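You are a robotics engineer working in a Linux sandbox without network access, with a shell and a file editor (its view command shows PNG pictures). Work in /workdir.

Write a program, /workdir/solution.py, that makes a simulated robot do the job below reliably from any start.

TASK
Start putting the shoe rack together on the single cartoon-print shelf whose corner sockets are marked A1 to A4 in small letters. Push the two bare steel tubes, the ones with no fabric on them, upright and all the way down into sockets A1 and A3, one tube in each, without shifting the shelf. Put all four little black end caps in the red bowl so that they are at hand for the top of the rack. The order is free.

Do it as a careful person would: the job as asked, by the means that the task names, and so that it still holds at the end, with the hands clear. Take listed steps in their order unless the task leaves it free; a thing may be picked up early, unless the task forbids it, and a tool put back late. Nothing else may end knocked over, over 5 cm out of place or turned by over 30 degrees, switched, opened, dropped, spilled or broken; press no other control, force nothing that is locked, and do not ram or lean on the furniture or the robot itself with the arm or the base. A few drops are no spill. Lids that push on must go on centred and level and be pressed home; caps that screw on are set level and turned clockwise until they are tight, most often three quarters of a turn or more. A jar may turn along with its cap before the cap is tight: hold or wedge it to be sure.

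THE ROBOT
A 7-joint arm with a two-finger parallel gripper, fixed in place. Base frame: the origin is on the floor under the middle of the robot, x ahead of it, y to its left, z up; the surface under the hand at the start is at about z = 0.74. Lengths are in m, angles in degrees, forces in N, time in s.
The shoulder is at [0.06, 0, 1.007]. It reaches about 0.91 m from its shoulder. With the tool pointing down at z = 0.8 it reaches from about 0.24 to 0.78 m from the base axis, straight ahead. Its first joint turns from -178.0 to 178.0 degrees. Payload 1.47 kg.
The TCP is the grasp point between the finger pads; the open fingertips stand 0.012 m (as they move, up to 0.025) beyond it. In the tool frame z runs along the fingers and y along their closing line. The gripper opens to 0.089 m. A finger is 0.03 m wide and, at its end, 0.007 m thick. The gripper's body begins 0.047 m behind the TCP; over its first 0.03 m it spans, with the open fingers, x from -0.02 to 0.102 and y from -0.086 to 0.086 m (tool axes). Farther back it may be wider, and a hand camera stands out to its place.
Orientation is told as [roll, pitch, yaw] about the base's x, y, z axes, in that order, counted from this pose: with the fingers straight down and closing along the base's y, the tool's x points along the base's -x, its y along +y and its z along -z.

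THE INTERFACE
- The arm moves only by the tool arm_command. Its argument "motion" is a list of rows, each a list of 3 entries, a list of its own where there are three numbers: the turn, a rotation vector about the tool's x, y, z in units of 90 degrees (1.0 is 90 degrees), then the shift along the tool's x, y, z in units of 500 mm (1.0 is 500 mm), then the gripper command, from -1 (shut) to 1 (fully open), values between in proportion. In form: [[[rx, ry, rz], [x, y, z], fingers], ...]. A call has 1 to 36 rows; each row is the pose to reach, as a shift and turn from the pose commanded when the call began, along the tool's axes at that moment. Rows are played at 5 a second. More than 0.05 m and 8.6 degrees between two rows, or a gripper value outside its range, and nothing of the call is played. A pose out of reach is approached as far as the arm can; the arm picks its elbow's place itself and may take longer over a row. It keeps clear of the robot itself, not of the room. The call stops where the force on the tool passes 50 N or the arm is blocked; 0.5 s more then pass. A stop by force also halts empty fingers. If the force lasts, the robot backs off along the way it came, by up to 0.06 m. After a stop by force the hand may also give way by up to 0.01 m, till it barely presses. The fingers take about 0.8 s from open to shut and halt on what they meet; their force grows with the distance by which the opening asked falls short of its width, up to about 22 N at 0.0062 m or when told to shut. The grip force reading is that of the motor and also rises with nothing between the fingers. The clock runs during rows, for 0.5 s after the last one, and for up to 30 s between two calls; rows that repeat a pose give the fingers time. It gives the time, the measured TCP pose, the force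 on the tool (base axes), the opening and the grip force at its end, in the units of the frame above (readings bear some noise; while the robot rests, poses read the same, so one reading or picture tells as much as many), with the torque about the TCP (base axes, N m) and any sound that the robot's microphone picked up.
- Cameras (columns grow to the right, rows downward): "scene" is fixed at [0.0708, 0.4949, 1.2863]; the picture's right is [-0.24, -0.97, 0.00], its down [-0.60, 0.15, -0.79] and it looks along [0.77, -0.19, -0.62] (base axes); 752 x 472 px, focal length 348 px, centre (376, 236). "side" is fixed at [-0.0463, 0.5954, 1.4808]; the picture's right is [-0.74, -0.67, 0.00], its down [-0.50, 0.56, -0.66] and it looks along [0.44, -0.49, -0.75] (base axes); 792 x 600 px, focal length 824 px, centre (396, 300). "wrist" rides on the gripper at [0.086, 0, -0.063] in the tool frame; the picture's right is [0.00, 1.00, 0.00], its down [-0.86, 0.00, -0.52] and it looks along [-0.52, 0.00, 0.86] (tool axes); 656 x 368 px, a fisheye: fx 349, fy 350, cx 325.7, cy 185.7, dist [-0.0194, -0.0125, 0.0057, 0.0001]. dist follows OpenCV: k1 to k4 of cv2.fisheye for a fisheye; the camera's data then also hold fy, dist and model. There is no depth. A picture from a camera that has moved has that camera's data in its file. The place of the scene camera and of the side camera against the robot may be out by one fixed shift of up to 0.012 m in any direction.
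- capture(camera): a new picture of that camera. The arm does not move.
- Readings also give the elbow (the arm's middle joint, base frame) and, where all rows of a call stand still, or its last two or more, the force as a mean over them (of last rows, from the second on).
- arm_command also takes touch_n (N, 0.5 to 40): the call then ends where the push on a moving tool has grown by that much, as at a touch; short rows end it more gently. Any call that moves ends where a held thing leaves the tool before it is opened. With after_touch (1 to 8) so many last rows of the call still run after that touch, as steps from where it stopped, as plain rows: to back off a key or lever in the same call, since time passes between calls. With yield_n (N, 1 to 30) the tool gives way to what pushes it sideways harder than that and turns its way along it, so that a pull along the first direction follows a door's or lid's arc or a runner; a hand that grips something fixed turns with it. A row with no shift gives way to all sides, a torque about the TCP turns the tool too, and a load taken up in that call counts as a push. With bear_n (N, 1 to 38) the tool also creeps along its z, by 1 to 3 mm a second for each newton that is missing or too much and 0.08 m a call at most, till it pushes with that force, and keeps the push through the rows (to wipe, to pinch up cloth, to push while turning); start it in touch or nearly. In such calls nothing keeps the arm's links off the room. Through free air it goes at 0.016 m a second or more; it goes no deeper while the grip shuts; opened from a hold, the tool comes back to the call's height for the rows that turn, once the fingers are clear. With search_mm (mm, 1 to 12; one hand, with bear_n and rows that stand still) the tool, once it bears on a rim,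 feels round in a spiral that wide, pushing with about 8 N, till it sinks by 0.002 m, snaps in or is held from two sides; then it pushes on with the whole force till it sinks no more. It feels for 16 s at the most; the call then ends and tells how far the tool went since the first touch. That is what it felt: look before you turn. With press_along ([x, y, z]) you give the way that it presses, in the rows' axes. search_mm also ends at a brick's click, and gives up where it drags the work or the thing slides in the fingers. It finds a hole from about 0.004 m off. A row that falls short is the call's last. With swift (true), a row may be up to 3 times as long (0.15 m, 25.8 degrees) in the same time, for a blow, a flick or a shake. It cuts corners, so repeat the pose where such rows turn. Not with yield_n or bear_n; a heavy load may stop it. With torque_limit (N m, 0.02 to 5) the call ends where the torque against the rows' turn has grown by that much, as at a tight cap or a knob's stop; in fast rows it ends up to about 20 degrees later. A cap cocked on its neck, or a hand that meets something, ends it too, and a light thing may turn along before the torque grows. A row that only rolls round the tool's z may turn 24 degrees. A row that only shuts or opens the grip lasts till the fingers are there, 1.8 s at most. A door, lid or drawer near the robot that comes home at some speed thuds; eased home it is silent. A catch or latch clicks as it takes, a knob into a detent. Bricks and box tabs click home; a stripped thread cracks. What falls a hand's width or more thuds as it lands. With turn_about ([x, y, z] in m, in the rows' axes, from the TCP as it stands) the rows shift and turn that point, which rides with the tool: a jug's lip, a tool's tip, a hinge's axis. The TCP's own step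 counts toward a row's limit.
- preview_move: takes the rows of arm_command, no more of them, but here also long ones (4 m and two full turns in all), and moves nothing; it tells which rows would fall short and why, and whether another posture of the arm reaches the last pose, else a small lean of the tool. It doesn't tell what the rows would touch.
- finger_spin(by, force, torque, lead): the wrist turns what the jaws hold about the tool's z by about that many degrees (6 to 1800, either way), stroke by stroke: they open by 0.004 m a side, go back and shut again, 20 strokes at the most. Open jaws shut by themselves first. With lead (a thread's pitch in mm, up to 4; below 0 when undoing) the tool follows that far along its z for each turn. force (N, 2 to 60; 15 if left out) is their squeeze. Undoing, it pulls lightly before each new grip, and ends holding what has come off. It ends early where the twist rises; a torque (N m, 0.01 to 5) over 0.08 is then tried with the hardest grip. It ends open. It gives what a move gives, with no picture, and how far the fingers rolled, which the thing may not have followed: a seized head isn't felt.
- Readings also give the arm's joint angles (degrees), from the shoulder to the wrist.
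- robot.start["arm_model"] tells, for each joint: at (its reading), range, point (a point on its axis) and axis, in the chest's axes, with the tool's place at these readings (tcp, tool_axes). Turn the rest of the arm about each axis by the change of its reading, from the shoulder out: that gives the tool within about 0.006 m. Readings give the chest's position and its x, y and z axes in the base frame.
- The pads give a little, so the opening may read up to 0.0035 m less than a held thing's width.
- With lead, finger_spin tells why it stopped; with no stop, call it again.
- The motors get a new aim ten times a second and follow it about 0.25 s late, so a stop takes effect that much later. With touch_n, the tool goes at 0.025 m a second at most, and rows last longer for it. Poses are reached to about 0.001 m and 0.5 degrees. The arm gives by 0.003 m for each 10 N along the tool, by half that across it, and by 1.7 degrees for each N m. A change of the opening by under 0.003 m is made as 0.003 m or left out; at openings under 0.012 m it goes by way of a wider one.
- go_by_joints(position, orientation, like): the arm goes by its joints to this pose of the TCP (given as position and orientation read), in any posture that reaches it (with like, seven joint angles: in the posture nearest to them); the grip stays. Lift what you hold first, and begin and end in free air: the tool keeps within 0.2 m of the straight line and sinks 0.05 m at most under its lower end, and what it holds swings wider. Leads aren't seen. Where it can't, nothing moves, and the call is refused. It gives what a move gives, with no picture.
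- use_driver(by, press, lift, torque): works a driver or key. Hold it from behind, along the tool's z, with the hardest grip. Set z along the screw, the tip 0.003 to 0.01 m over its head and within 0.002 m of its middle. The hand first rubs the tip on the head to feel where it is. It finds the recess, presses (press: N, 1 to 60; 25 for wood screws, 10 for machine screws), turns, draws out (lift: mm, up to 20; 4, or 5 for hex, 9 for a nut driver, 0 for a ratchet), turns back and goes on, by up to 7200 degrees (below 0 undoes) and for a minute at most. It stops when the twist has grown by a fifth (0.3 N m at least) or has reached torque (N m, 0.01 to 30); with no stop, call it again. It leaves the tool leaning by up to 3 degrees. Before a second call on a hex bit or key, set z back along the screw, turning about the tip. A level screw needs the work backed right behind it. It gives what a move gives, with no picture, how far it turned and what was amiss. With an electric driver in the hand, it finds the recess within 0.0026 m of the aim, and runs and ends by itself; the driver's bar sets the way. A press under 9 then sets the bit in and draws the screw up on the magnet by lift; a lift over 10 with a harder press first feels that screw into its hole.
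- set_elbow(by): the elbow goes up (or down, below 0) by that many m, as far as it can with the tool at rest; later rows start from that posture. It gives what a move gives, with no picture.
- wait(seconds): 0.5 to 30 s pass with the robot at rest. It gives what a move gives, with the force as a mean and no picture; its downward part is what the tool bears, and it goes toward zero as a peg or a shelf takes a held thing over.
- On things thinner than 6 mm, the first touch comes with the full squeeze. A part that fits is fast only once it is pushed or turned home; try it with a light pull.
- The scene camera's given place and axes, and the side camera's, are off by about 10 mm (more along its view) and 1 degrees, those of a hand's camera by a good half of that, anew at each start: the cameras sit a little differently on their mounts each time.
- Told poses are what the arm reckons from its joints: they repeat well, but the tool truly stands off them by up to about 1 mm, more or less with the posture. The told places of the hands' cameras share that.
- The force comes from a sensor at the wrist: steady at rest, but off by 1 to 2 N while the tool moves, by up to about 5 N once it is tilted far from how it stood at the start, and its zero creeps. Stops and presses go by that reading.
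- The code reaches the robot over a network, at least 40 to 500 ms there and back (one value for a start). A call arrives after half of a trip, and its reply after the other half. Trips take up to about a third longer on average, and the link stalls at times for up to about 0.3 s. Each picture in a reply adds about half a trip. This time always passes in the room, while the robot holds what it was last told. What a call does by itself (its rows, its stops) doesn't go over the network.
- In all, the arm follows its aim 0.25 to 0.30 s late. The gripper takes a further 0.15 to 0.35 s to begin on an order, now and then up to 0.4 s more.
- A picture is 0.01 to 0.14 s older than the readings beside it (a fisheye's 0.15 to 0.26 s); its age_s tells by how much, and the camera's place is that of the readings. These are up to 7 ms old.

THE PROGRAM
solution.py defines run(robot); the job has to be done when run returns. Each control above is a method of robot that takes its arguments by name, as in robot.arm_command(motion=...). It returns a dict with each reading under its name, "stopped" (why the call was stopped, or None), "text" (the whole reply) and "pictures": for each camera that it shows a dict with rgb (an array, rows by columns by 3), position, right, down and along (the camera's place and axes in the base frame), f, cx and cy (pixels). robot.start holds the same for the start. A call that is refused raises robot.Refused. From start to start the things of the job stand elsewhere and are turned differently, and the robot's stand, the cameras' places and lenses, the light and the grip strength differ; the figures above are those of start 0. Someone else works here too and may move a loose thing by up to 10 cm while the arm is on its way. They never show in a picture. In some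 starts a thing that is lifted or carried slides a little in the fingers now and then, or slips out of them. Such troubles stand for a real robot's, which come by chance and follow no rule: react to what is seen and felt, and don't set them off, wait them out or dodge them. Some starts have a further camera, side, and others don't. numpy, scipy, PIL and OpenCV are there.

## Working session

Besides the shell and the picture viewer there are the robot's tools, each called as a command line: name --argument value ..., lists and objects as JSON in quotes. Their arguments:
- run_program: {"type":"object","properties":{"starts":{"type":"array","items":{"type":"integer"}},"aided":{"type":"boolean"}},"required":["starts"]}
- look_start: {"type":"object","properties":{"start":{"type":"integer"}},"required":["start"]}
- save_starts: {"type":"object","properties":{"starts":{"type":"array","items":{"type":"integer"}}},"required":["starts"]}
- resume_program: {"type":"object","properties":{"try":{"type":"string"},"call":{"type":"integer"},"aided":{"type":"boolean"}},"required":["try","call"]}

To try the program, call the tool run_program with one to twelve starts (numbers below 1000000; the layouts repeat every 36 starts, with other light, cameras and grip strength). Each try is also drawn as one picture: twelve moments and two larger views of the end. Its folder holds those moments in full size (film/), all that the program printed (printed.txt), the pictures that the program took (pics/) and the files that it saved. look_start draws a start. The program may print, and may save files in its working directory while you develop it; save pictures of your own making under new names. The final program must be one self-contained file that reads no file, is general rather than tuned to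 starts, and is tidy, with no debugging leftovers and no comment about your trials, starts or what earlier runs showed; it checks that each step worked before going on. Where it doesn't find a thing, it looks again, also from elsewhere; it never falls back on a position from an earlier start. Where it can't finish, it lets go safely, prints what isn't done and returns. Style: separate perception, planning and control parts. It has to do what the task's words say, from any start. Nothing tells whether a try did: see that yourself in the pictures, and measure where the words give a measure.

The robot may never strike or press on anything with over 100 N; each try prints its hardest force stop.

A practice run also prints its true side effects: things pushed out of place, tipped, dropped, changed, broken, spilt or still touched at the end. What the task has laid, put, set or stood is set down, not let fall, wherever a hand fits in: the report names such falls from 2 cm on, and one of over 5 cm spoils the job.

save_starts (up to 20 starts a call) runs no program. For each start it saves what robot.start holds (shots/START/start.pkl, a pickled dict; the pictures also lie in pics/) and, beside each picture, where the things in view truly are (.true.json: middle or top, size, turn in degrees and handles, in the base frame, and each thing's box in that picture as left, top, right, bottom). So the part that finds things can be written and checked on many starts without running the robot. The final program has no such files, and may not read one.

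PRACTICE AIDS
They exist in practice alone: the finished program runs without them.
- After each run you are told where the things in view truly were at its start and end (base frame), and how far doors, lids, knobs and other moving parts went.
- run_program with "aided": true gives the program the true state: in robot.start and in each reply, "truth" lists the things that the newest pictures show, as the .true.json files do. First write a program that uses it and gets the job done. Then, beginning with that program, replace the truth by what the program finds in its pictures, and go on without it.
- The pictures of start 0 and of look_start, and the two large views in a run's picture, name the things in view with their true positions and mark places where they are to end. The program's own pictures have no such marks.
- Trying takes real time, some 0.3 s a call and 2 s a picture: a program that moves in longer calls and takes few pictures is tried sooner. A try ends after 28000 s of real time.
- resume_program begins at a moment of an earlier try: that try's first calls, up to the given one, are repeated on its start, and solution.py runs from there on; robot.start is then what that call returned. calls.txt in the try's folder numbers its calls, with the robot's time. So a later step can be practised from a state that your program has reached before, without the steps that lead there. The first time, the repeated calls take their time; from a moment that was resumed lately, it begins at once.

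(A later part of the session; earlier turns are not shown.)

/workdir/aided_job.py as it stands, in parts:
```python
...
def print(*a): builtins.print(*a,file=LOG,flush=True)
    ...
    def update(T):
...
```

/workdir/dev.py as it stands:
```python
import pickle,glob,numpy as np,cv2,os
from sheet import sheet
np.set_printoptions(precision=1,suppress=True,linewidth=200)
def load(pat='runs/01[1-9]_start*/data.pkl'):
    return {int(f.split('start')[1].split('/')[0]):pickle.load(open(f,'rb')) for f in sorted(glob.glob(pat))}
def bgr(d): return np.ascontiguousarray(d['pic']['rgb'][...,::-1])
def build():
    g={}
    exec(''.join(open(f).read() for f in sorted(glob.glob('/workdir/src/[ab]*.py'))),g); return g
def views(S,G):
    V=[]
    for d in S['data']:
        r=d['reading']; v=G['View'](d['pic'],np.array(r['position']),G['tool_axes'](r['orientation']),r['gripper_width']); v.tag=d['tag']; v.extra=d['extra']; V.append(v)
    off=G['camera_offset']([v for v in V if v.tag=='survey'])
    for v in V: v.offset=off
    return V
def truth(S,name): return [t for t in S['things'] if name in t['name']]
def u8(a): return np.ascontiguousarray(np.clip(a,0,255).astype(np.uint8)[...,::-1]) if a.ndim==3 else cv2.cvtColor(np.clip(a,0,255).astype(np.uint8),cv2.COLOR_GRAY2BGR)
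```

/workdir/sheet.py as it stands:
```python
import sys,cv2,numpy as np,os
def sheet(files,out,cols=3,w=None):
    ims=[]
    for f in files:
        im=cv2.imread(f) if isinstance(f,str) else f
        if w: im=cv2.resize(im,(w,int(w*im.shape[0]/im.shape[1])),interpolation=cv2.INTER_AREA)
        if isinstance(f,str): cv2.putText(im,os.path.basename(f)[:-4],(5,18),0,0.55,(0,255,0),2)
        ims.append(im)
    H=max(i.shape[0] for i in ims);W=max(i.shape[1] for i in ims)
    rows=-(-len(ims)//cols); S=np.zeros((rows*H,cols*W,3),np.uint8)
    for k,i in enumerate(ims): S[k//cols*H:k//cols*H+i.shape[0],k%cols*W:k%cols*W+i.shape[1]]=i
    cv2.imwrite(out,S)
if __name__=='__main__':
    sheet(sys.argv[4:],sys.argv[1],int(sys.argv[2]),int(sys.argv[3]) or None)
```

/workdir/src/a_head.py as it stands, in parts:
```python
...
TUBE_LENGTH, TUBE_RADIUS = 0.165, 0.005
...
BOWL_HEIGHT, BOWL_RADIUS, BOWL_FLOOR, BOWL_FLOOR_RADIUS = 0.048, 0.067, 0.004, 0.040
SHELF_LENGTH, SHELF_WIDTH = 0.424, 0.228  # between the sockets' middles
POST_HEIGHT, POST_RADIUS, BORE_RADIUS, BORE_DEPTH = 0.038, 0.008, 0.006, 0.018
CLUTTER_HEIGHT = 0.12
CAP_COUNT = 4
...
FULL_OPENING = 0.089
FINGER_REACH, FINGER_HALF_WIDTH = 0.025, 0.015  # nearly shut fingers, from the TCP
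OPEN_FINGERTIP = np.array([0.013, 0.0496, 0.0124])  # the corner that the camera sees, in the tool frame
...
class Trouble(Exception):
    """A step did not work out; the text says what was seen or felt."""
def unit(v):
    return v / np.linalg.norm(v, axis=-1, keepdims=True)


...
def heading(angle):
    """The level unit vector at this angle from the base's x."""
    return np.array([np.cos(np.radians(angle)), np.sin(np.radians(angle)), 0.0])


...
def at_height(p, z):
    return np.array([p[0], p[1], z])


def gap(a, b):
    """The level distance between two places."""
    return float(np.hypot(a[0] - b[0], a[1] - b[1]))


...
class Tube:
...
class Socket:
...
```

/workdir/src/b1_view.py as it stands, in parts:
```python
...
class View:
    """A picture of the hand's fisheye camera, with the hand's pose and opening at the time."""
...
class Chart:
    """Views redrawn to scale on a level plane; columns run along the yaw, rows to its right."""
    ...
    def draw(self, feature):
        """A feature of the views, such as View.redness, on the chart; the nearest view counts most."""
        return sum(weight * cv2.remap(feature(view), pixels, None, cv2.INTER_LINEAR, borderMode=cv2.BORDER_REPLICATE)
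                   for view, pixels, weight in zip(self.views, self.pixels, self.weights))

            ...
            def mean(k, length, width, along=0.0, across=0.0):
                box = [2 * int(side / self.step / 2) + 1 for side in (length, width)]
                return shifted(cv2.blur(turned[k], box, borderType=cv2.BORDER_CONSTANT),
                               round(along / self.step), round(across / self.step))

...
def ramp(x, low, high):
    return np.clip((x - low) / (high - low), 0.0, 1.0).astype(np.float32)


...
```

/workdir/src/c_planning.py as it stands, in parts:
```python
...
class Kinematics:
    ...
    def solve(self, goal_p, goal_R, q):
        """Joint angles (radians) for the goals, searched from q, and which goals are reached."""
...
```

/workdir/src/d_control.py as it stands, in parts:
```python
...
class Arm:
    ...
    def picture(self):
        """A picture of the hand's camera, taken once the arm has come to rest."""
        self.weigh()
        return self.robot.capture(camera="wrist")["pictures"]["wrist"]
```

View /workdir/view/a.png

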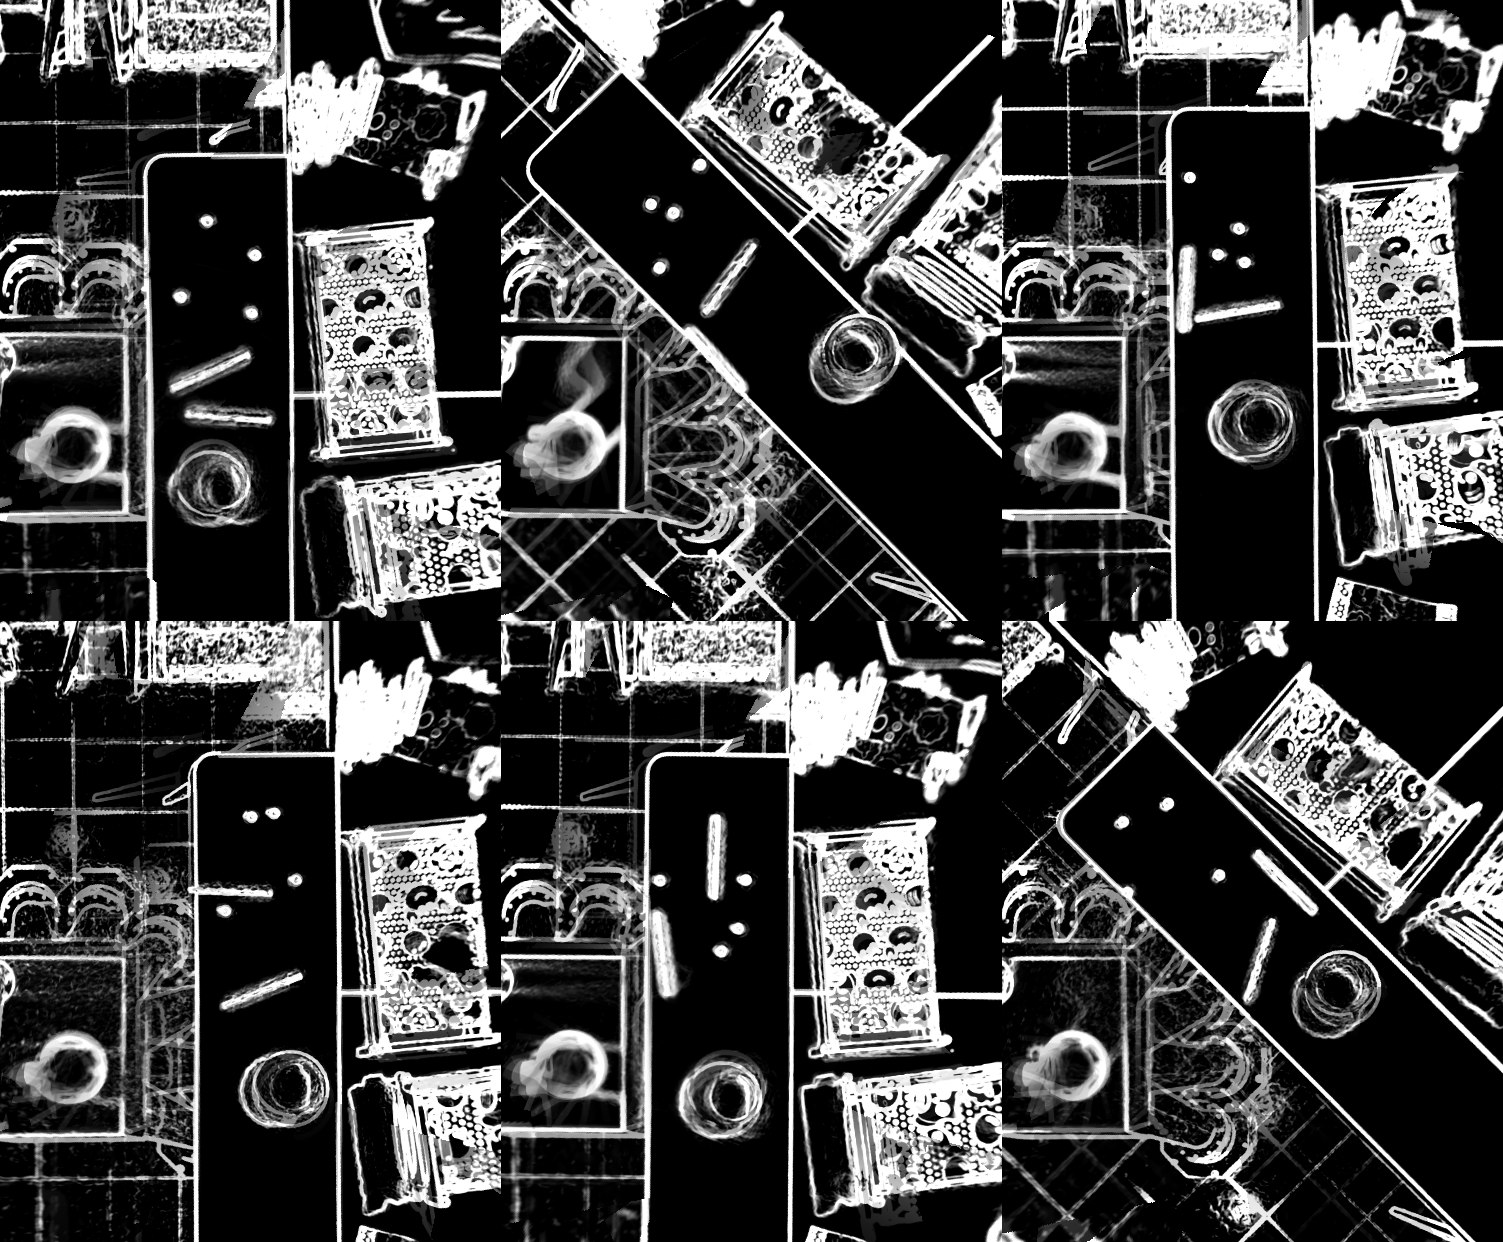

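```bash
cd /workdir; cat > /tmp/t.py <<'E'
import sys; sys.path.insert(0,'/workdir')
from dev import *
G=build(); globals().update(G); D=load(); ims=[]
for s,S in D.items():
    V=[v for v in views(S,G) if v.tag=='survey']
    C=Chart(V,np.array([.5,.27,.772]),(.5,.62),.004)
    rgb=np.dstack([C.draw(lambda v:v.rgb[...,k].copy()) for k in range(3)]); r=C.draw(View.roughness)
    pl=(r<.1)&(C.seen>0); g=rgb.mean(2); b=pl&(g>np.percentile(g[pl],60)); T=np.median(rgb[b],0)
    n=(rgb+3)/(T+3); tint=np.ptp(n,axis=2)/n.max(2)
    fl=pl&(g<T.mean()*.7)&(tint>.12)
    print(s,T,'table tint',np.percentile(tint[b],[50,90,99])*100,'floor',np.percentile(tint[fl],[10,50,90])*100,np.percentile(n.mean(2)[fl],[10,50,90])*100)
    ims.append(u8(np.dstack([ramp(tint,.08,.16),ramp(n.mean(2),.35,.5),ramp((n[...,2]-n[...,0])/n.max(2),.1,.3)])*255))
sheet(ims,'view/a.png',4)
E
python3 /tmp/t.py
```

```text
0 [192.4 184.9 169.5] table tint [ 1.1  2.3 10.7] floor [29.3 36.3 42.1] [35.4 48.2 55. ]
1 [202.5 229.8 243.7] table tint [ 2.   8.3 18.6] floor [23.7 34.9 36.5] [33.1 51.7 64.6]
11 [192.5 196.9 199.8] table tint [ 1.3  2.5 13.6] floor [27.8 36.  40.5] [33.8 51.4 57.7]
13 [185.8 174.9 154.5] table tint [ 1.1  3.8 38.7] floor [25.1 34.1 40.6] [28.5 42.1 52.4]
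2 [173.1 174.  163.6] table tint [ 0.7  2.4 35.3] floor [29.2 35.4 41.5] [30.  41.7 49.9]
5 [158.9 159.1 148.6] table tint [ 1.2  2.3 33.7] floor [22.2 33.7 36.9] [26.5 42.3 50.6]
6 [189.6 186.6 178.3] table tint [ 0.9  3.2 29.1] floor [27.3 34.4 41.2] [30.8 42.4 50.2]
9 [187.8 184.3 171.7] table tint [ 1.   2.6 24.5] floor [26.2 35.6 41. ] [30.9 44.  50. ]
```

View /workdir/view/a.png

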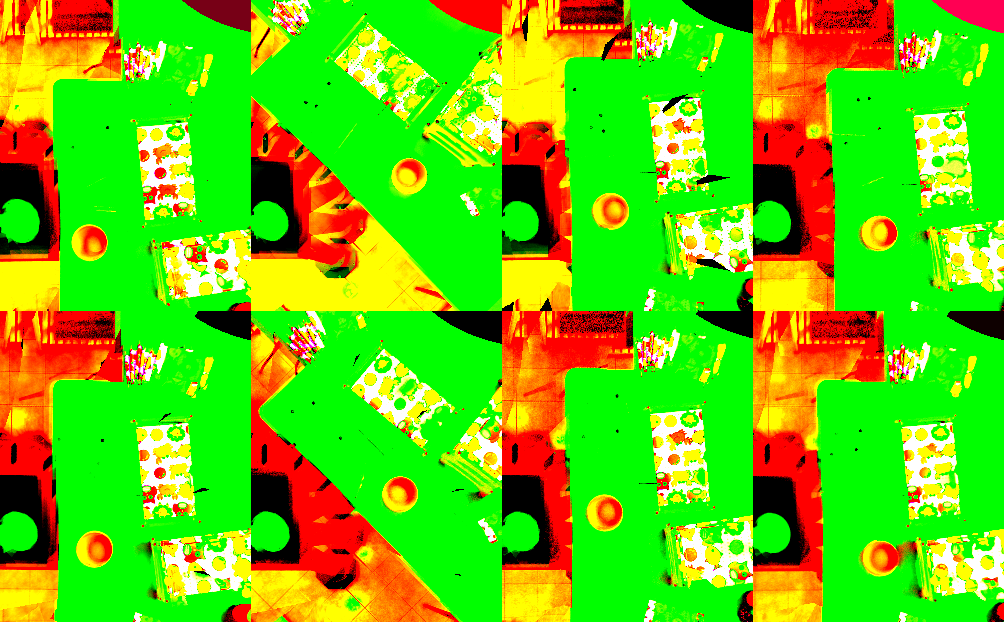

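```bash
cd /workdir; cat > src/b1_view.py <<'E'

# ------------------------------------------------------------------------------------------------
# Perception
# ------------------------------------------------------------------------------------------------

@dataclass
class Calibration:
    """What the program finds out about the hand's camera."""
    offset: np.ndarray = field(default_factory=lambda: np.zeros(3))  # from its told place, tool frame
    table_colour: np.ndarray = field(default_factory=lambda: np.full(3, 180.0))


class View:
    """A picture of the hand's fisheye camera, with the hand's pose and opening at the time."""

    def __init__(self, picture, hand_p, hand_R, opening, calibration):
        self.raw = picture["rgb"]
        self.hand_p, self.hand_R, self.opening = hand_p, hand_R, opening
        self.calibration = calibration
        self.told = np.array(picture["position"])
        self.axes = np.column_stack([picture["right"], picture["down"], picture["along"]])
        self.lens = np.array([[picture["f"], 0, picture["cx"]], [0, picture["fy"], picture["cy"]], [0, 0, 1]])
        self.dist = np.array(picture["dist"], float)

    @property
    def eye(self):
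        return self.told + self.hand_R @ self.calibration.offset

    def from_tool(self, points):
        return self.hand_p + points @ self.hand_R.T

    def to_tool(self, places):
        return (places - self.hand_p) @ self.hand_R

    def project(self, places):
        local = (places - self.eye) @ self.axes
        radius = np.hypot(local[..., 0], local[..., 1]) + 1e-12
        angle = np.arctan2(radius, local[..., 2])
        bent = angle * (1 + angle ** 2 * np.polyval(self.dist[::-1], angle ** 2))
        return local[..., :2] * (bent / radius)[..., None] * np.diag(self.lens)[:2] + self.lens[:2, 2]

    def rays(self, pixels):
        pixels = np.asarray(pixels, float)
        flat = cv2.fisheye.undistortPoints(pixels.reshape(-1, 1, 2), self.lens, self.dist)[:, 0]
        rays = unit(np.column_stack([flat, np.ones(len(flat))]) @ self.axes.T)
        return rays.reshape(*pixels.shape[:-1], 3)

    def hit(self, pixels, z):
        """Where the pixels' rays meet the level z."""
        rays = self.rays(pixels)
        return self.eye + rays * (z - self.eye[2]) / rays[..., 2:]

    def free(self):
        """A mask of the pixels that the fingers don't hide."""
        mask = np.ones(self.raw.shape[:2], np.uint8)
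        reach = finger_reach(self.opening) + 0.001
        for side in (-1, 1):
            corners = [(x, side * (self.opening / 2 + y), z) for x in (-0.017, 0.015)
                       for y, z in ((-0.001, reach), (0.01, reach), (-0.001, -0.03), (0.025, -0.03))]
            hull = cv2.convexHull(self.project(self.from_tool(np.array(corners))).astype(np.int32))
            cv2.fillConvexPoly(mask, hull, 0)
        return mask

    def colours(self, blur=0.8):
        """The picture with the table's colour made white."""
        return cv2.GaussianBlur((self.raw / self.calibration.table_colour).astype(np.float32), (0, 0), blur)

    def brightness(self):
        return self.colours(0.5).mean(2)

    def tint(self):
        colours = self.colours()
        return ramp(np.ptp(colours, axis=2) / (colours.max(2) + 0.05), 0.11, 0.2)

    def redness(self):
        red, green, blue = cv2.split(self.colours())
        return ramp((red - np.maximum(green, blue)) / (red + 0.05), 0.25, 0.45)

    def blueness(self):
        red, _, blue = cv2.split(self.colours())
        return ramp((blue - red) / (blue + 0.2), 0.08, 0.2)

    def slopes(self):
        """The change of brightness from pixel to pixel, as a share of the brightness about."""
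        grey = self.colours(0.7).mean(2)
        level = cv2.GaussianBlur(grey, (0, 0), 6) + 0.15
        return np.dstack([cv2.Sobel(grey, -1, 1 - k, k) / (8 * level) for k in (0, 1)])

    def roughness(self):
        """1 at fine detail, 0 on plain surfaces and soft shadows."""
        slope = cv2.GaussianBlur(np.linalg.norm(self.slopes(), axis=2), (0, 0), 0.8)
        grain = np.percentile(slope, 25)
        return ramp(slope, 2 * grain + 0.005, 2 * grain + 0.03)

    def ground(self):
        """1 where the colour is the table's, lit or shaded."""
        return (1 - self.tint()) * ramp(self.brightness(), 0.3, 0.45)

    def bareness(self):
        return self.ground() * (1 - self.roughness())


class Chart:
    """Views redrawn to scale on a level plane; columns run along the yaw, rows to its right."""

    def __init__(self, views, middle, half, step, yaw=0.0):
        self.views, self.middle, self.step, self.yaw = views, middle, step, yaw
        self.basis = step * np.array([heading(yaw), heading(yaw - 90)])
        self.centre = np.round(np.array(half) / step)
        self.places = self.place(np.dstack(np.meshgrid(*(np.arange(2 * n + 1) for n in self.centre))))
        self.pixels = [view.project(self.places).astype(np.float32) for view in views]
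        weights = np.array([cv2.remap(view.free(), pixels, None, cv2.INTER_NEAREST)
                            * np.linalg.norm(self.places - view.eye, axis=2) ** -14
                            for view, pixels in zip(views, self.pixels)])
        self.seen = weights.any(0).astype(np.float32)
        self.weights = (weights / (weights.sum(0) + 1e-12)).astype(np.float32)

    def place(self, cell):
        return self.middle + (np.asarray(cell) - self.centre) @ self.basis

    def draw(self, feature):
        """A feature of the views, such as View.redness, on the chart; the nearest view counts most."""
        return sum(weight * cv2.remap(feature(view), pixels, None, cv2.INTER_LINEAR,
                                      borderMode=cv2.BORDER_REPLICATE)
                   for view, pixels, weight in zip(self.views, self.pixels, self.weights))

    def ring(self, image, inner, outer):
        """The mean of an image in a ring round each cell."""
        n = int(outer / self.step) + 1
        radius = np.hypot(*np.mgrid[-n:n + 1, -n:n + 1])
        kernel = np.clip(np.minimum(radius - inner / self.step + 1, outer / self.step - radius + 0.5), 0, 1)
        return cv2.filter2D(image, -1, kernel / kernel.sum(), borderType=cv2.BORDER_CONSTANT)

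    def around(self, image, radius, count=16):
        """For each cell, the image's values at a radius in so many directions."""
        return np.array([shifted(image, *(radius / self.step * heading(angle)[:2]))
                         for angle in np.arange(count) * 360 / count])

    def peaks(self, score, least, apart):
        """The local bests of a score as (score, place, cell), the best first."""
        size = 2 * int(apart / self.step) + 1
        cells = np.argwhere((score >= least) & (score == ndimage.maximum_filter(score, size)))
        found = []
        for cell in sorted(map(tuple, cells), key=lambda cell: -score[cell]):
            if all(gap(self.places[cell], place) > apart for _, place, _ in found):
                found.append((float(score[cell]), self.places[cell], cell))
        return found

    def best_turn(self, images, turns, judge):
        """For each cell, the best score of an oblong pattern and the yaw that gives it.

        judge(mean) scores the pattern; mean(k, length, width, along, across) is the mean of
        image k in a box that lies so far from the cell along the pattern and across it.
        """
        rows, columns = self.seen.shape
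        best, yaws = np.full((rows, columns), -np.inf), np.zeros((rows, columns))
        for turn in turns:
            matrix = cv2.getRotationMatrix2D(tuple(self.centre), -float(turn), 1.0)
            extent = np.ceil(np.abs(matrix[:, :2]) @ self.centre)
            matrix[:, 2] += extent - self.centre
            turned = [cv2.warpAffine(image, matrix, (2 * extent + 1).astype(int)) for image in images]

            def mean(k, length, width, along=0.0, across=0.0):
                box = [2 * int(side / self.step / 2) + 1 for side in (length, width)]
                return shifted(cv2.blur(turned[k], box, borderType=cv2.BORDER_CONSTANT),
                               round(along / self.step), round(across / self.step))

            score = cv2.warpAffine(judge(mean), matrix, (columns, rows),
                                   flags=cv2.INTER_LINEAR | cv2.WARP_INVERSE_MAP)
            yaws[score > best] = self.yaw + turn
            best = np.maximum(best, score)
        return best, yaws


def ramp(x, low, high):
    return np.clip((x - low) / (high - low), 0.0, 1.0).astype(np.float32)


def shifted(image, right, down):
    """Each cell gets the value that lies so many cells to its right and below it."""
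    return cv2.warpAffine(image, np.array([[1.0, 0, -right], [0, 1.0, -down]]), image.shape[::-1])


def finger_reach(opening):
    """How far the fingertips stand beyond the TCP; they swing back as they open."""
    return float(np.interp(opening, [0.03, 0.045, FULL_OPENING], [FINGER_REACH, 0.0237, 0.0124]))


def table_colour(views):
    """The colour of the bright, plain parts of the views."""
    plain = np.vstack([view.raw[view.roughness() < 0.1] for view in views]).astype(float)
    return np.median(plain[plain.sum(1) >= np.percentile(plain.sum(1), 70)], 0)


def camera_offset(views):
    """The camera's offset from its told place, by where the open fingertips show in the views."""
    bright = np.max([view.colours().max(2) for view in views], 0)
    parts = ndimage.label(bright < 0.45)[0]
    view, normal, moment = views[0], np.zeros((3, 3)), np.zeros(3)
    for side, foot in zip((-1, 1), np.array_split(parts[-5], 2)):
        if not foot.any():
            raise Trouble("the fingers don't show in the pictures")
        rows, columns = np.nonzero(parts == np.bincount(foot[foot > 0]).argmax())
        ray = view.rays([columns[rows <= rows.min() + 4].mean(), rows.min()])
        across = np.eye(3) - np.outer(ray, ray)
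        normal += across
        moment += across @ view.from_tool(OPEN_FINGERTIP * [1, side, 1])
    offset = view.hand_R.T @ (np.linalg.solve(normal, moment) - view.told)
    if np.linalg.norm(offset) > 0.03:
        raise Trouble("the fingers don't show where they belong")
    return offset
E
cat > src/b2_find.py <<'E'


def find_caps(chart):
    """Small black spots with bare table round most of them, as (score, place)."""
    bright = chart.draw(View.brightness)
    inner = chart.ring(bright + 1 - chart.seen, 0.0, 0.0055) + 0.03
    contrast = ramp(chart.around(chart.ring(bright, 0.0, 0.002), 0.015) / inner, 1.4, 2.6)
    bare = chart.around(chart.ring(chart.draw(View.bareness), 0.0, 0.003), 0.02)
    score = (contrast * (0.3 + 0.7 * bare)).mean(0) * ramp(bare.mean(0), 0.1, 0.3)
    score *= 1 - ramp(chart.ring(chart.draw(View.blueness), 0.0, 0.04), 0.01, 0.05)
    return [(s, place) for s, place, _ in chart.peaks(score, 0.25, 0.014)]


def find_tubes(chart):
    """Strips of fine detail of a tube's size, with bare table beside them, as (score, tube)."""
    length, width = TUBE_LENGTH, 0.014

    def judge(mean):
        thirds = np.array([mean(0, length / 3, width, k * length / 3) for k in (-1, 0, 1)])
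        ends = np.array([mean(0, 0.03, width, k * (length / 2 + 0.02)) for k in (-1, 1)])
        flanks = np.array([mean(1, length, 0.01, 0.0, k * 0.02) for k in (-1, 1)])
        strip = (thirds.min(0) + thirds.mean(0)) / 2 - ends.mean(0)
        return strip * (flanks.max(0) + flanks.mean(0)) / 2 * (1 - ramp(mean(2, length, 0.08), 0.01, 0.05))

    images = [chart.draw(View.roughness) + 0.5 * (1 - chart.seen), chart.draw(View.bareness),
              chart.draw(View.blueness)]
    score, yaws = chart.best_turn(images, range(0, 180, 3), judge)
    return [(s, Tube(place, yaws[cell])) for s, place, cell in chart.peaks(score, 0.1, 0.014)]


def find_bowl(chart):
    """Red discs of the bowl's size as (score, middle), on a chart at the rim's height."""
    red = chart.seen * (2 * chart.draw(View.redness) - 1)
    edge = chart.ring(red, BOWL_RADIUS - 0.007, BOWL_RADIUS) - chart.ring(red, BOWL_RADIUS, BOWL_RADIUS + 0.007)
    score = edge / 2 * (chart.ring(red, 0.0, BOWL_RADIUS) > 0.1)
    return [(s, place) for s, place, _ in chart.peaks(score, 0.15, BOWL_RADIUS)]


def find_shelves(chart):
    """Oblongs of blue print of one shelf's size with table all round, as (score, middle, yaw)."""
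    length, width = SHELF_LENGTH - 0.06, SHELF_WIDTH - 0.03

    def judge(mean):
        sides = [mean(0, length, 0.03, 0.0, k * (width / 2 + 0.015)) for k in (-1, 1)]
        ends = [mean(0, 0.04, width, k * (length / 2 + 0.02)) for k in (-1, 1)]
        return (mean(0, length, width) - np.mean(sides, 0) - np.mean(ends, 0)) * ramp(mean(1, length, width), 0, 0.1)

    score, yaws = chart.best_turn([chart.draw(View.tint), chart.draw(View.blueness)], range(0, 180, 2), judge)
    return [(s, place, yaws[cell]) for s, place, cell in chart.peaks(score, 0.15, 0.1)]
E
python3 - <<'E'
s=open('/workdir/dev.py').read()
a=s.index('def views'); b=s.index('def truth')
s=s[:a]+'''def views(S,G):
    V=[]; cal=G['Calibration']()
    for d in S['data']:
        r=d['reading']; v=G['View'](d['pic'],np.array(r['position']),G['tool_axes'](r['orientation']),r['gripper_width'],cal); v.tag=d['tag']; v.extra=d['extra']; v.truth=d.get('truth'); V.append(v)
    SV=[v for v in V if v.tag=='survey']
    cal.table_colour=G['table_colour'](SV); cal.offset=G['camera_offset'](SV)
    return V
'''+s[b:]
open('/workdir/dev.py','w').write(s)
E
sed -i 's/print(s,.caps./print(s,V[0].calibration.offset*1e3,V[0].calibration.table_colour,"caps"/' t_survey.py; python3 t_survey.py
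```

```text
0 [-6.2  3.2  5.3] [192. 183. 168.] caps [(1.0, 4), (0.97, 6), (0.95, 3), (0.95, 1), (0.6, 650), (0.42, 354), (0.35, 394)]
   tubes [(0.61, 4, 24), (0.58, 7, 177), (0.42, 739, 120), (0.39, 348, 96)] [23.0, 175.0]
   bowl [(0.63, 6)] shelf [(0.61, 10, 1), (0.32, 426, 15), (0.27, 457, -5)] [0.2 0.7 2.7 1.3]
1 [-2.9 -3.3  9. ] [200. 225. 238.] caps [(0.98, 6), (0.97, 9), (0.97, 6), (0.96, 9), (0.63, 329), (0.41, 465), (0.36, 94)]
   tubes [(0.65, 8, 54), (0.59, 4, 135), (0.43, 644, 39), (0.42, 567, 51)] [55.0, 133.0]
   bowl [(0.74, 7)] shelf [(0.39, 13, 0), (0.35, 472, -106), (0.32, 501, -124)] [0.2 0.6 2.7 0.9]
11 [-14.6   2.7   5.3] [187. 191. 193.] caps [(1.0, 6), (0.99, 5), (0.99, 3), (0.98, 4), (0.58, 517), (0.39, 806), (0.35, 539)]
   tubes [(0.77, 2, 87), (0.53, 1, 9), (0.46, 68, 21), (0.44, 696, 159)] [9.0, 86.0]
   bowl [(0.68, 4)] shelf [(0.54, 11, 1), (0.26, 407, 33), (0.24, 422, -35)] [0.2 0.6 2.4 0.9]
13 [ 5.  -4.5 10.4] [180. 169. 150.] caps [(1.0, 5), (0.99, 5), (0.99, 3), (0.99, 6), (0.52, 713), (0.42, 517), (0.36, 470)]
   tubes [(0.75, 6, 21), (0.7, 4, 177), (0.4, 160, 84), (0.4, 225, 84)] [178.0, 21.0]
   bowl [(0.67, 3)] shelf [(0.48, 7, 1), (0.32, 457, -43)] [0.2 0.5 2.4 0.9]
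2 [-1.3  0.3 -5.2] [165. 165. 155.] caps [(0.99, 3), (0.98, 2), (0.98, 1), (0.96, 1), (0.57, 474), (0.49, 386), (0.49, 357)]
   tubes [(0.82, 4, 90), (0.6, 6, 99), (0.45, 539, 120), (0.4, 557, 84)] [89.0, 98.0]
   bowl [(0.66, 2)] shelf [(0.6, 5, -1), (0.29, 420, 7), (0.27, 463, -5)] [0.2 0.5 2.4 0.9]
5 [-0.9 -3.4  0.1] [147. 146. 137.] caps [(1.0, 7), (0.99, 4), (0.99, 6), (0.6, 1), (0.4, 398), (0.39, 288), (0.37, 143)]
   tubes [(0.87, 5, 135), (0.59, 6, 75), (0.5, 475, 51), (0.45, 460, 129)] [135.0, 72.0]
   bowl [(0.68, 3)] shelf [(0.46, 14, 2), (0.36, 461, 4), (0.18, 545, -140)] [0.2 0.5 2.4 0.9]
6 [ 6.2 -1.2 -2.3] [186. 183. 174.] caps [(1.0, 4), (1.0, 5), (1.0, 2), (0.99, 5), (0.68, 498), (0.4, 446), (0.35, 531)]
   tubes [(0.79, 9, 102), (0.79, 0, 75), (0.52, 33, 114), (0.4, 477, 159)] [103.0, 76.0]
   bowl [(0.67, 2)] shelf [(0.56, 7, 1), (0.3, 413, 33), (0.21, 497, -5)] [0.2 0.6 2.4 0.9]
9 [ 4.2  1.9 -2.5] [183. 178. 166.] caps [(1.0, 4), (0.99, 5), (0.99, 5), (0.98, 4), (0.34, 56), (0.33, 94), (0.33, 464)]
   tubes [(0.74, 7, 66), (0.46, 9, 0), (0.42, 574, 159), (0.39, 134, 84)] [65.0, 175.0]
   bowl [(0.67, 4)] shelf [(0.58, 7, 1), (0.26, 501, -5), (0.23, 410, 21)] [0.2 0.5 2.4 0.9]
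```

```bash
cd /workdir; cat > /tmp/t.py <<'E'
import sys; sys.path.insert(0,'/workdir')
from dev import *
G=build(); globals().update(G); D=load(); ims=[]
for s,S in D.items():
    for v in views(S,G):
        if v.tag!='socket': continue
        a=truth(S,v.extra)[0]
        C=Chart([v],at_height(a['top'],.778)+.012*heading(a['yaw']),(.027,.013),.00025,a['yaw'])
        im=u8(C.draw(View.brightness)*190); cv2.drawMarker(im,(60,52),(0,0,255),0,8); ims.append(im)
sheet(ims,'view/a.png',6)
E
python3 /tmp/t.py
```

```text
(no output)
```

View /workdir/view/a.png

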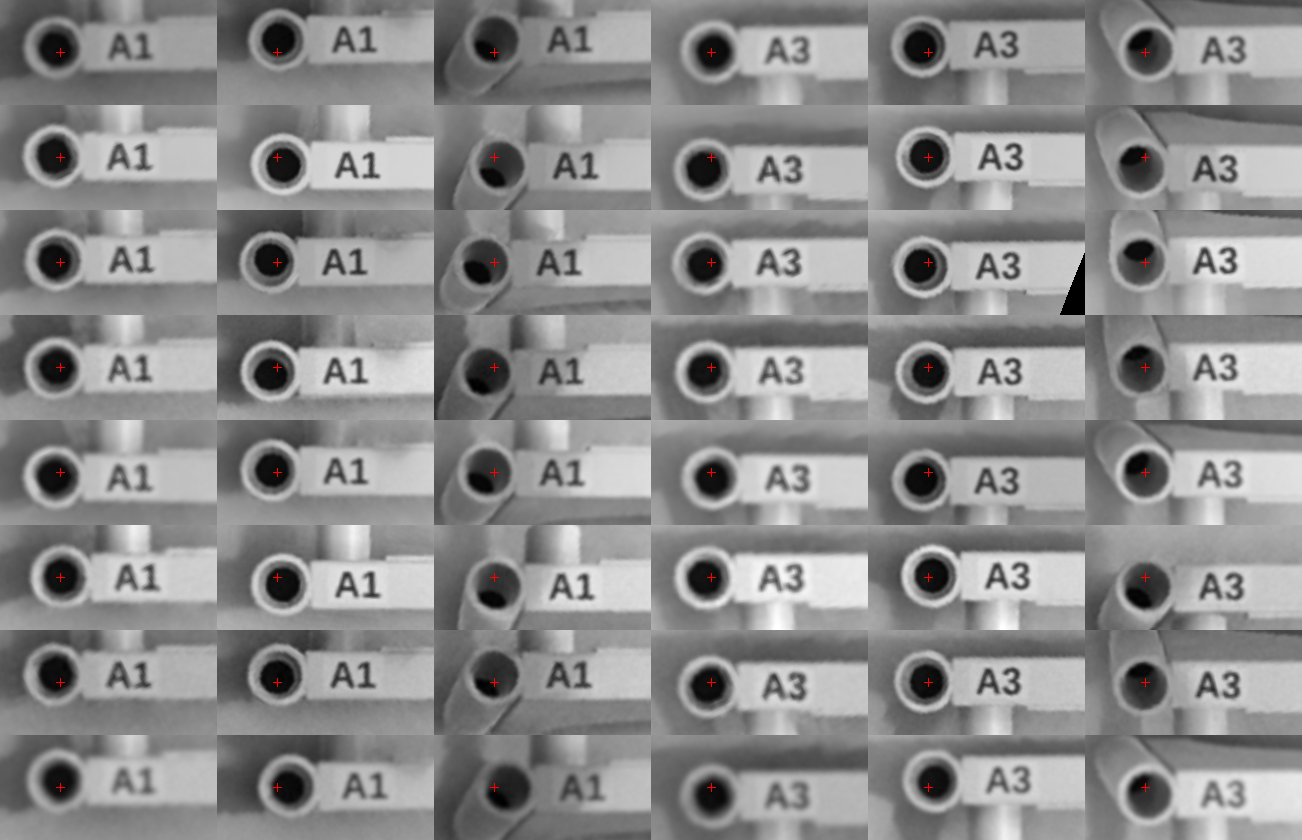

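```bash
cd /workdir; cat > src/b3_close.py <<'E'


def locate_socket(view, near, reach):
    """The best thin bright ring with a darker inside within reach of a place, as (score, middle)."""
    chart = Chart([view], near, (reach + 0.01, reach + 0.01), 0.0003)
    light = np.log(chart.draw(View.brightness) + 0.1)
    inside, rim, outside = (chart.around(light, radius, 32) for radius in (0.0052, 0.0068, 0.0085))
    votes = 0.65 * np.tanh((rim - inside) / 0.15) + 0.35 * np.tanh((rim - outside) / 0.15)
    score = (votes * chart.around(chart.seen, 0.0068, 32)).mean(0)
    score *= np.linalg.norm(chart.places - near, axis=2) < reach
    cell = np.unravel_index(score.argmax(), score.shape)
    return float(score[cell]), chart.places[cell]


def lettering(text, step):
    """Dark letters on a light ground at the size of the shelf's marks."""
    canvas = np.zeros((120, 260), np.uint8)
    cv2.putText(canvas, text, (10, 105), cv2.FONT_HERSHEY_SIMPLEX, 4.0, 255, 16)
    left, top, width, height = cv2.boundingRect(canvas)
    size = [round(side / step) for side in MARK_SIZE]
    ink = cv2.resize(canvas[top:top + height, left:left + width], size, interpolation=cv2.INTER_AREA)
    return 1 - cv2.GaussianBlur(np.pad(ink, round(0.001 / step)) / np.float32(255), (0, 0), 0.0005 / step)


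def read_mark(view, socket):
    """The mark on the side bar next to a socket, and how well it matches."""
    step = 0.00025
    middle = socket.p + MARK_OFFSET * heading(socket.inward)
    patch = Chart([view], middle, (0.0105, 0.007), step, socket.inward).draw(View.brightness)
    scores = {text: max(cv2.matchTemplate(side, lettering(text, step), cv2.TM_CCOEFF_NORMED).max()
                        for side in (patch, patch[::-1, ::-1]))
              for text in (letter + digit for letter in "ABCD" for digit in "1234")}
    mark = max(scores, key=scores.get)
    return mark, scores[mark], scores
E
python3 - <<'E'
s=open('/workdir/src/a_head.py').read()
s=s.replace('''CLUTTER_HEIGHT =''','''MARK_SIZE, MARK_OFFSET = (0.0115, 0.0075), 0.019  # of the letters; from the socket's middle
CLUTTER_HEIGHT =''')
open('/workdir/src/a_head.py','w').write(s)
E
cat > /tmp/t.py <<'E'
import sys; sys.path.insert(0,'/workdir')
from dev import *
G=build(); globals().update(G); D=load(); ims=[]
for s,S in D.items():
    o=[]
    for v in views(S,G):
        if v.tag!='socket': continue
        a=truth(S,v.extra)[0]; P=at_height(a['top'],.778)
        sc,p=locate_socket(v,P+[.008,-.005,0],.03)
        far=max(locate_socket(v,P+.035*heading(k),.03)[0] for k in (0,90,180,270))
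        m,c,al=read_mark(v,Socket(p,a['yaw']+2)); b=sorted(al,key=al.get)[-2]
        o.append(f"{sc:.2f}/{far:.2f} {gap(p,P)*1e3:.1f} {m}{'' if m==v.extra else '!!'} {c:.2f} {b} {al[b]:.2f}")
    print(s,' | '.join(o))
E
python3 /tmp/t.py
```

```text
0 0.91/0.33 1.6 A1 0.81 A4 0.80 | 0.91/0.30 2.8 A1 0.78 A4 0.77 | 0.85/0.35 3.1 A1 0.74 A4 0.73 | 0.90/0.35 0.5 A3 0.88 A2 0.87 | 0.92/0.39 2.1 A3 0.84 A2 0.83 | 0.91/0.38 0.9 A3 0.86 A2 0.84
1 0.93/0.36 1.3 A1 0.79 A2 0.78 | 0.93/0.34 2.3 A1 0.76 A2 0.75 | 0.83/0.34 2.3 A1 0.76 A4 0.74 | 0.92/0.35 3.5 A3 0.85 A2 0.84 | 0.92/0.36 0.5 A2!! 0.82 A3 0.81 | 0.86/0.38 3.1 A2!! 0.80 A1 0.79
11 0.93/0.29 1.0 A1 0.79 A2 0.78 | 0.92/0.32 1.9 A1 0.75 A2 0.75 | 0.84/0.37 2.5 A1 0.73 A4 0.73 | 0.92/0.36 1.9 A3 0.85 A2 0.84 | 0.94/0.43 1.7 A3 0.81 A2 0.81 | 0.87/0.36 1.3 A2!! 0.80 A3 0.80
13 0.92/0.31 1.1 A4!! 0.79 A1 0.79 | 0.94/0.34 1.7 A1 0.76 A2 0.76 | 0.81/0.34 2.4 A1 0.71 A4 0.70 | 0.93/0.38 1.7 A2!! 0.86 A3 0.86 | 0.94/0.35 1.6 A3 0.82 A2 0.81 | 0.80/0.40 1.3 A3 0.82 A1 0.81
2 0.92/0.30 1.5 A1 0.82 A4 0.80 | 0.92/0.32 1.3 A1 0.78 A2 0.76 | 0.91/0.37 1.6 A1 0.75 A4 0.73 | 0.91/0.37 1.6 A3 0.87 A1 0.86 | 0.92/0.37 2.5 A2!! 0.83 A3 0.82 | 0.92/0.38 0.2 A2!! 0.85 A3 0.85
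5 0.93/0.30 0.6 A1 0.81 A2 0.79 | 0.92/0.33 2.3 A1 0.78 A2 0.75 | 0.86/0.36 2.5 A1 0.76 A4 0.73 | 0.93/0.36 1.2 A3 0.86 A2 0.85 | 0.92/0.38 1.3 A2!! 0.83 A3 0.83 | 0.77/0.39 2.4 A1!! 0.81 A2 0.81
6 0.90/0.33 2.3 A1 0.81 A4 0.79 | 0.91/0.32 2.0 A1 0.76 A2 0.76 | 0.87/0.33 1.9 A1 0.74 A4 0.73 | 0.93/0.40 1.5 A3 0.86 A2 0.86 | 0.94/0.34 1.0 A2!! 0.82 A3 0.82 | 0.86/0.36 0.9 A3 0.82 A2 0.81
9 0.88/0.29 1.6 A4!! 0.82 A1 0.82 | 0.92/0.31 3.5 A1 0.82 A4 0.79 | 0.75/0.35 3.5 A1 0.73 A4 0.70 | 0.88/0.36 2.4 A3 0.90 A1 0.88 | 0.91/0.36 2.4 A3 0.87 A1 0.85 | 0.89/0.36 1.9 A3 0.88 A1 0.87
```

```bash
cd /workdir; cat > /tmp/t.py <<'E'
import sys; sys.path.insert(0,'/workdir')
from dev import *
G=build(); globals().update(G); D=load(); A={}
for s,S in D.items():
    V=[v for v in views(S,G) if v.tag=='socket']
    for v in V[1::3]:
        a=truth(S,v.extra)[0]; P=at_height(a['top'],.778)
        sc,p=locate_socket(v,P,.01)
        A.setdefault(v.extra,[]).append(Chart([v],p+.019*heading(a['yaw']),(.01,.007),.00005,a['yaw']).draw(View.brightness))
ims=[]
for k in A:
    im=u8(np.mean(A[k],0)*190)
    for x in range(0,401,20):
        for y in range(0,281,20): cv2.circle(im,(x,y),2 if (x==200 or y==140) else 1,(0,0,255),-1)
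    ims.append(im)
ims.append(u8(cv2.resize(lettering('A3',.00025),None,fx=5,fy=5)*255))
sheet(ims,'view/a.png',3)
E
python3 /tmp/t.py
```

```text
(no output)
```

View /workdir/view/a.png

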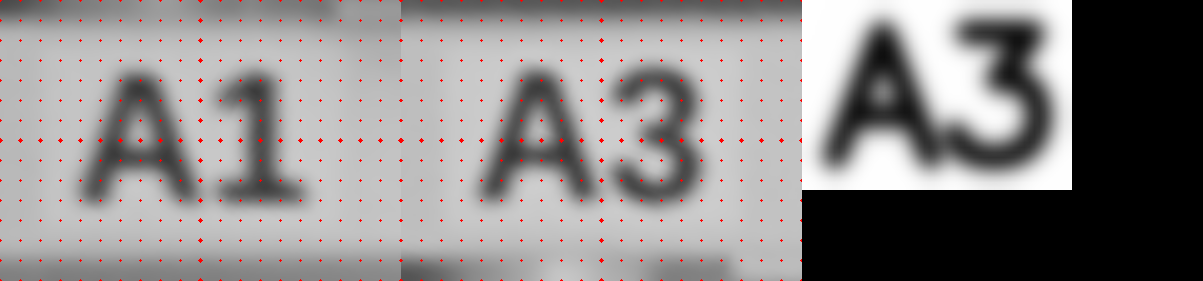

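```bash
cd /workdir; python3 - <<'E'
s=open('src/b3_close.py').read()
a=s.index('def lettering')
s=s[:a]+'''def lettering(text, step):
    """A picture of a mark at its true size, dark on light."""
    paper = np.full((round(0.009 / step), round(0.014 / step)), 255, np.uint8)
    for letter in text:
        points = np.reshape(STROKES[letter], (-1, 2)) * [0.001, -0.001] / step + np.array(paper.shape[::-1]) / 2
        cv2.polylines(paper, [np.round(16 * points).astype(np.int32)], False, 0, round(0.001 / step), cv2.LINE_AA, 4)
    return cv2.GaussianBlur(paper / np.float32(255), (0, 0), 0.0004 / step)


def read_mark(view, socket):
    """The mark on the side bar next to a socket, either way up, or "" if none is legible."""
    step = 0.00025
    middle = socket.p + MARK_OFFSET * heading(socket.inward)
    patch = Chart([view], middle, (0.01, 0.007), step, socket.inward).draw(View.brightness)
    scores = {"A" + digit: max(cv2.matchTemplate(side, lettering("A" + digit, step), cv2.TM_CCOEFF_NORMED).max()
                               for side in (patch, patch[::-1, ::-1])) for digit in "1234"}
    mark = max(scores, key=scores.get)
    return mark, scores[mark], scores
'''
open('src/b3_close.py','w').write(s)
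s=open('/workdir/src/a_head.py').read()
s=s.replace('''MARK_SIZE, MARK_OFFSET = (0.0115, 0.0075), 0.019  # of the letters; from the socket's middle
''','''MARK_OFFSET = 0.019  # from a socket's middle to its mark's
STROKES = {  # the marks' letters as lines through x, y pairs, in millimetres
    "A": (-5.4, -2.8, -3.1, 3.0, -0.7, -2.8, -1.4, -1.1, -4.6, -1.1),
    "1": (1.3, 1.9, 3.1, 3.0, 3.1, -2.6, 1.3, -2.6, 5.0, -2.6),
    "2": (1.1, 1.9, 1.6, 2.7, 2.7, 3.0, 3.8, 2.7, 4.3, 1.7, 3.8, 0.5, 1.6, -1.4, 1.1, -2.6, 4.7, -2.6),
    "3": (1.1, 1.9, 1.6, 2.7, 2.7, 3.0, 3.8, 2.7, 4.3, 1.7, 3.8, 0.6, 2.5, 0.1, 3.9, -0.3, 4.5, -1.3,
          4.0, -2.4, 2.8, -2.8, 1.6, -2.4, 1.0, -1.6),
    "4": (3.8, -2.8, 3.8, 3.0, 0.9, -1.3, 5.0, -1.3),
}
''')
open('/workdir/src/a_head.py','w').write(s)
E
cat > /tmp/t.py <<'E'
import sys; sys.path.insert(0,'/workdir')
from dev import *
G=build(); globals().update(G); D=load(); ims=[]
for s,S in D.items():
    o=[];o2=[]
    for v in views(S,G):
        if v.tag!='socket': continue
        a=truth(S,v.extra)[0]; P=at_height(a['top'],.778)
        sc,p=locate_socket(v,P+[.008,-.005,0],.015)
        m,c,al=read_mark(v,Socket(p,a['yaw']+2)); b=sorted(al,key=al.get)[-2]
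        o.append(f"{m}{'' if m==v.extra else '!!'} {c:.2f} {b} {al[b]:.2f}")
        sc,p=locate_socket(v,P+.228*heading(a['yaw']),.015)
        if sc>.5: m,c,al=read_mark(v,Socket(p,a['yaw']+180)); o2.append(f"{v.extra}>{m} {c:.2f}")
    print(s,' | '.join(o),o2)
E
python3 /tmp/t.py
```

```text
0 A1 0.97 A2 0.85 | A1 0.95 A2 0.83 | A1 0.88 A2 0.77 | A3 0.97 A2 0.92 | A3 0.95 A2 0.89 | A3 0.96 A2 0.90 ['A3>A4 0.92']
1 A1 0.95 A2 0.84 | A1 0.93 A2 0.81 | A1 0.91 A2 0.80 | A3 0.94 A2 0.90 | A3 0.94 A2 0.88 | A3 0.90 A2 0.85 ['A1>A2 0.91', 'A3>A4 0.89', 'A3>A1 0.19']
11 A1 0.95 A2 0.84 | A1 0.95 A2 0.82 | A1 0.88 A2 0.77 | A3 0.95 A2 0.90 | A3 0.95 A2 0.88 | A3 0.94 A2 0.87 ['A3>A4 0.95', 'A3>A1 -0.10']
13 A1 0.96 A2 0.83 | A1 0.95 A2 0.83 | A1 0.85 A2 0.75 | A3 0.96 A2 0.92 | A3 0.94 A2 0.88 | A3 0.93 A2 0.88 ['A1>A2 0.92', 'A1>A2 0.88', 'A3>A4 0.94']
2 A1 0.96 A2 0.85 | A1 0.95 A2 0.82 | A1 0.89 A2 0.78 | A3 0.95 A2 0.89 | A3 0.94 A2 0.89 | A3 0.95 A2 0.90 ['A1>A2 0.86', 'A1>A4 0.56', 'A3>A4 0.87']
5 A1 0.96 A2 0.84 | A1 0.94 A2 0.82 | A1 0.93 A2 0.80 | A3 0.95 A2 0.89 | A3 0.94 A2 0.89 | A3 0.93 A2 0.87 ['A1>A2 0.92', 'A3>A4 0.93', 'A3>A4 0.91']
6 A1 0.96 A2 0.83 | A1 0.94 A2 0.82 | A1 0.91 A2 0.80 | A3 0.96 A2 0.91 | A3 0.94 A2 0.89 | A3 0.94 A2 0.88 ['A1>A2 0.91', 'A1>A2 0.90', 'A3>A4 0.93', 'A3>A4 0.72']
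9 A1 0.95 A2 0.85 | A1 0.96 A2 0.84 | A1 0.82 A2 0.72 | A3 0.95 A1 0.90 | A3 0.96 A2 0.90 | A3 0.95 A2 0.90 ['A1>A2 0.76', 'A1>A2 0.78', 'A3>A4 0.86']
```

```bash
cd /workdir; cat > /tmp/t.py <<'E'
import sys; sys.path.insert(0,'/workdir')
from dev import *
G=build(); globals().update(G); D=load(); ims=[]
for s,S in D.items():
    for v in views(S,G):
        if v.tag!='tubehover': continue
        p,y=v.extra; y=y if heading(y)@(v.eye-v.hand_p)<0 else y+180
        C=Chart([v],p,(.11,.018),.0006,y)
        ims.append(np.hstack([u8(C.draw(View.brightness)*190),u8(C.draw(View.roughness)*255)]))
sheet(ims,'view/a.png',2)
E
python3 /tmp/t.py
```

```text
(no output)
```

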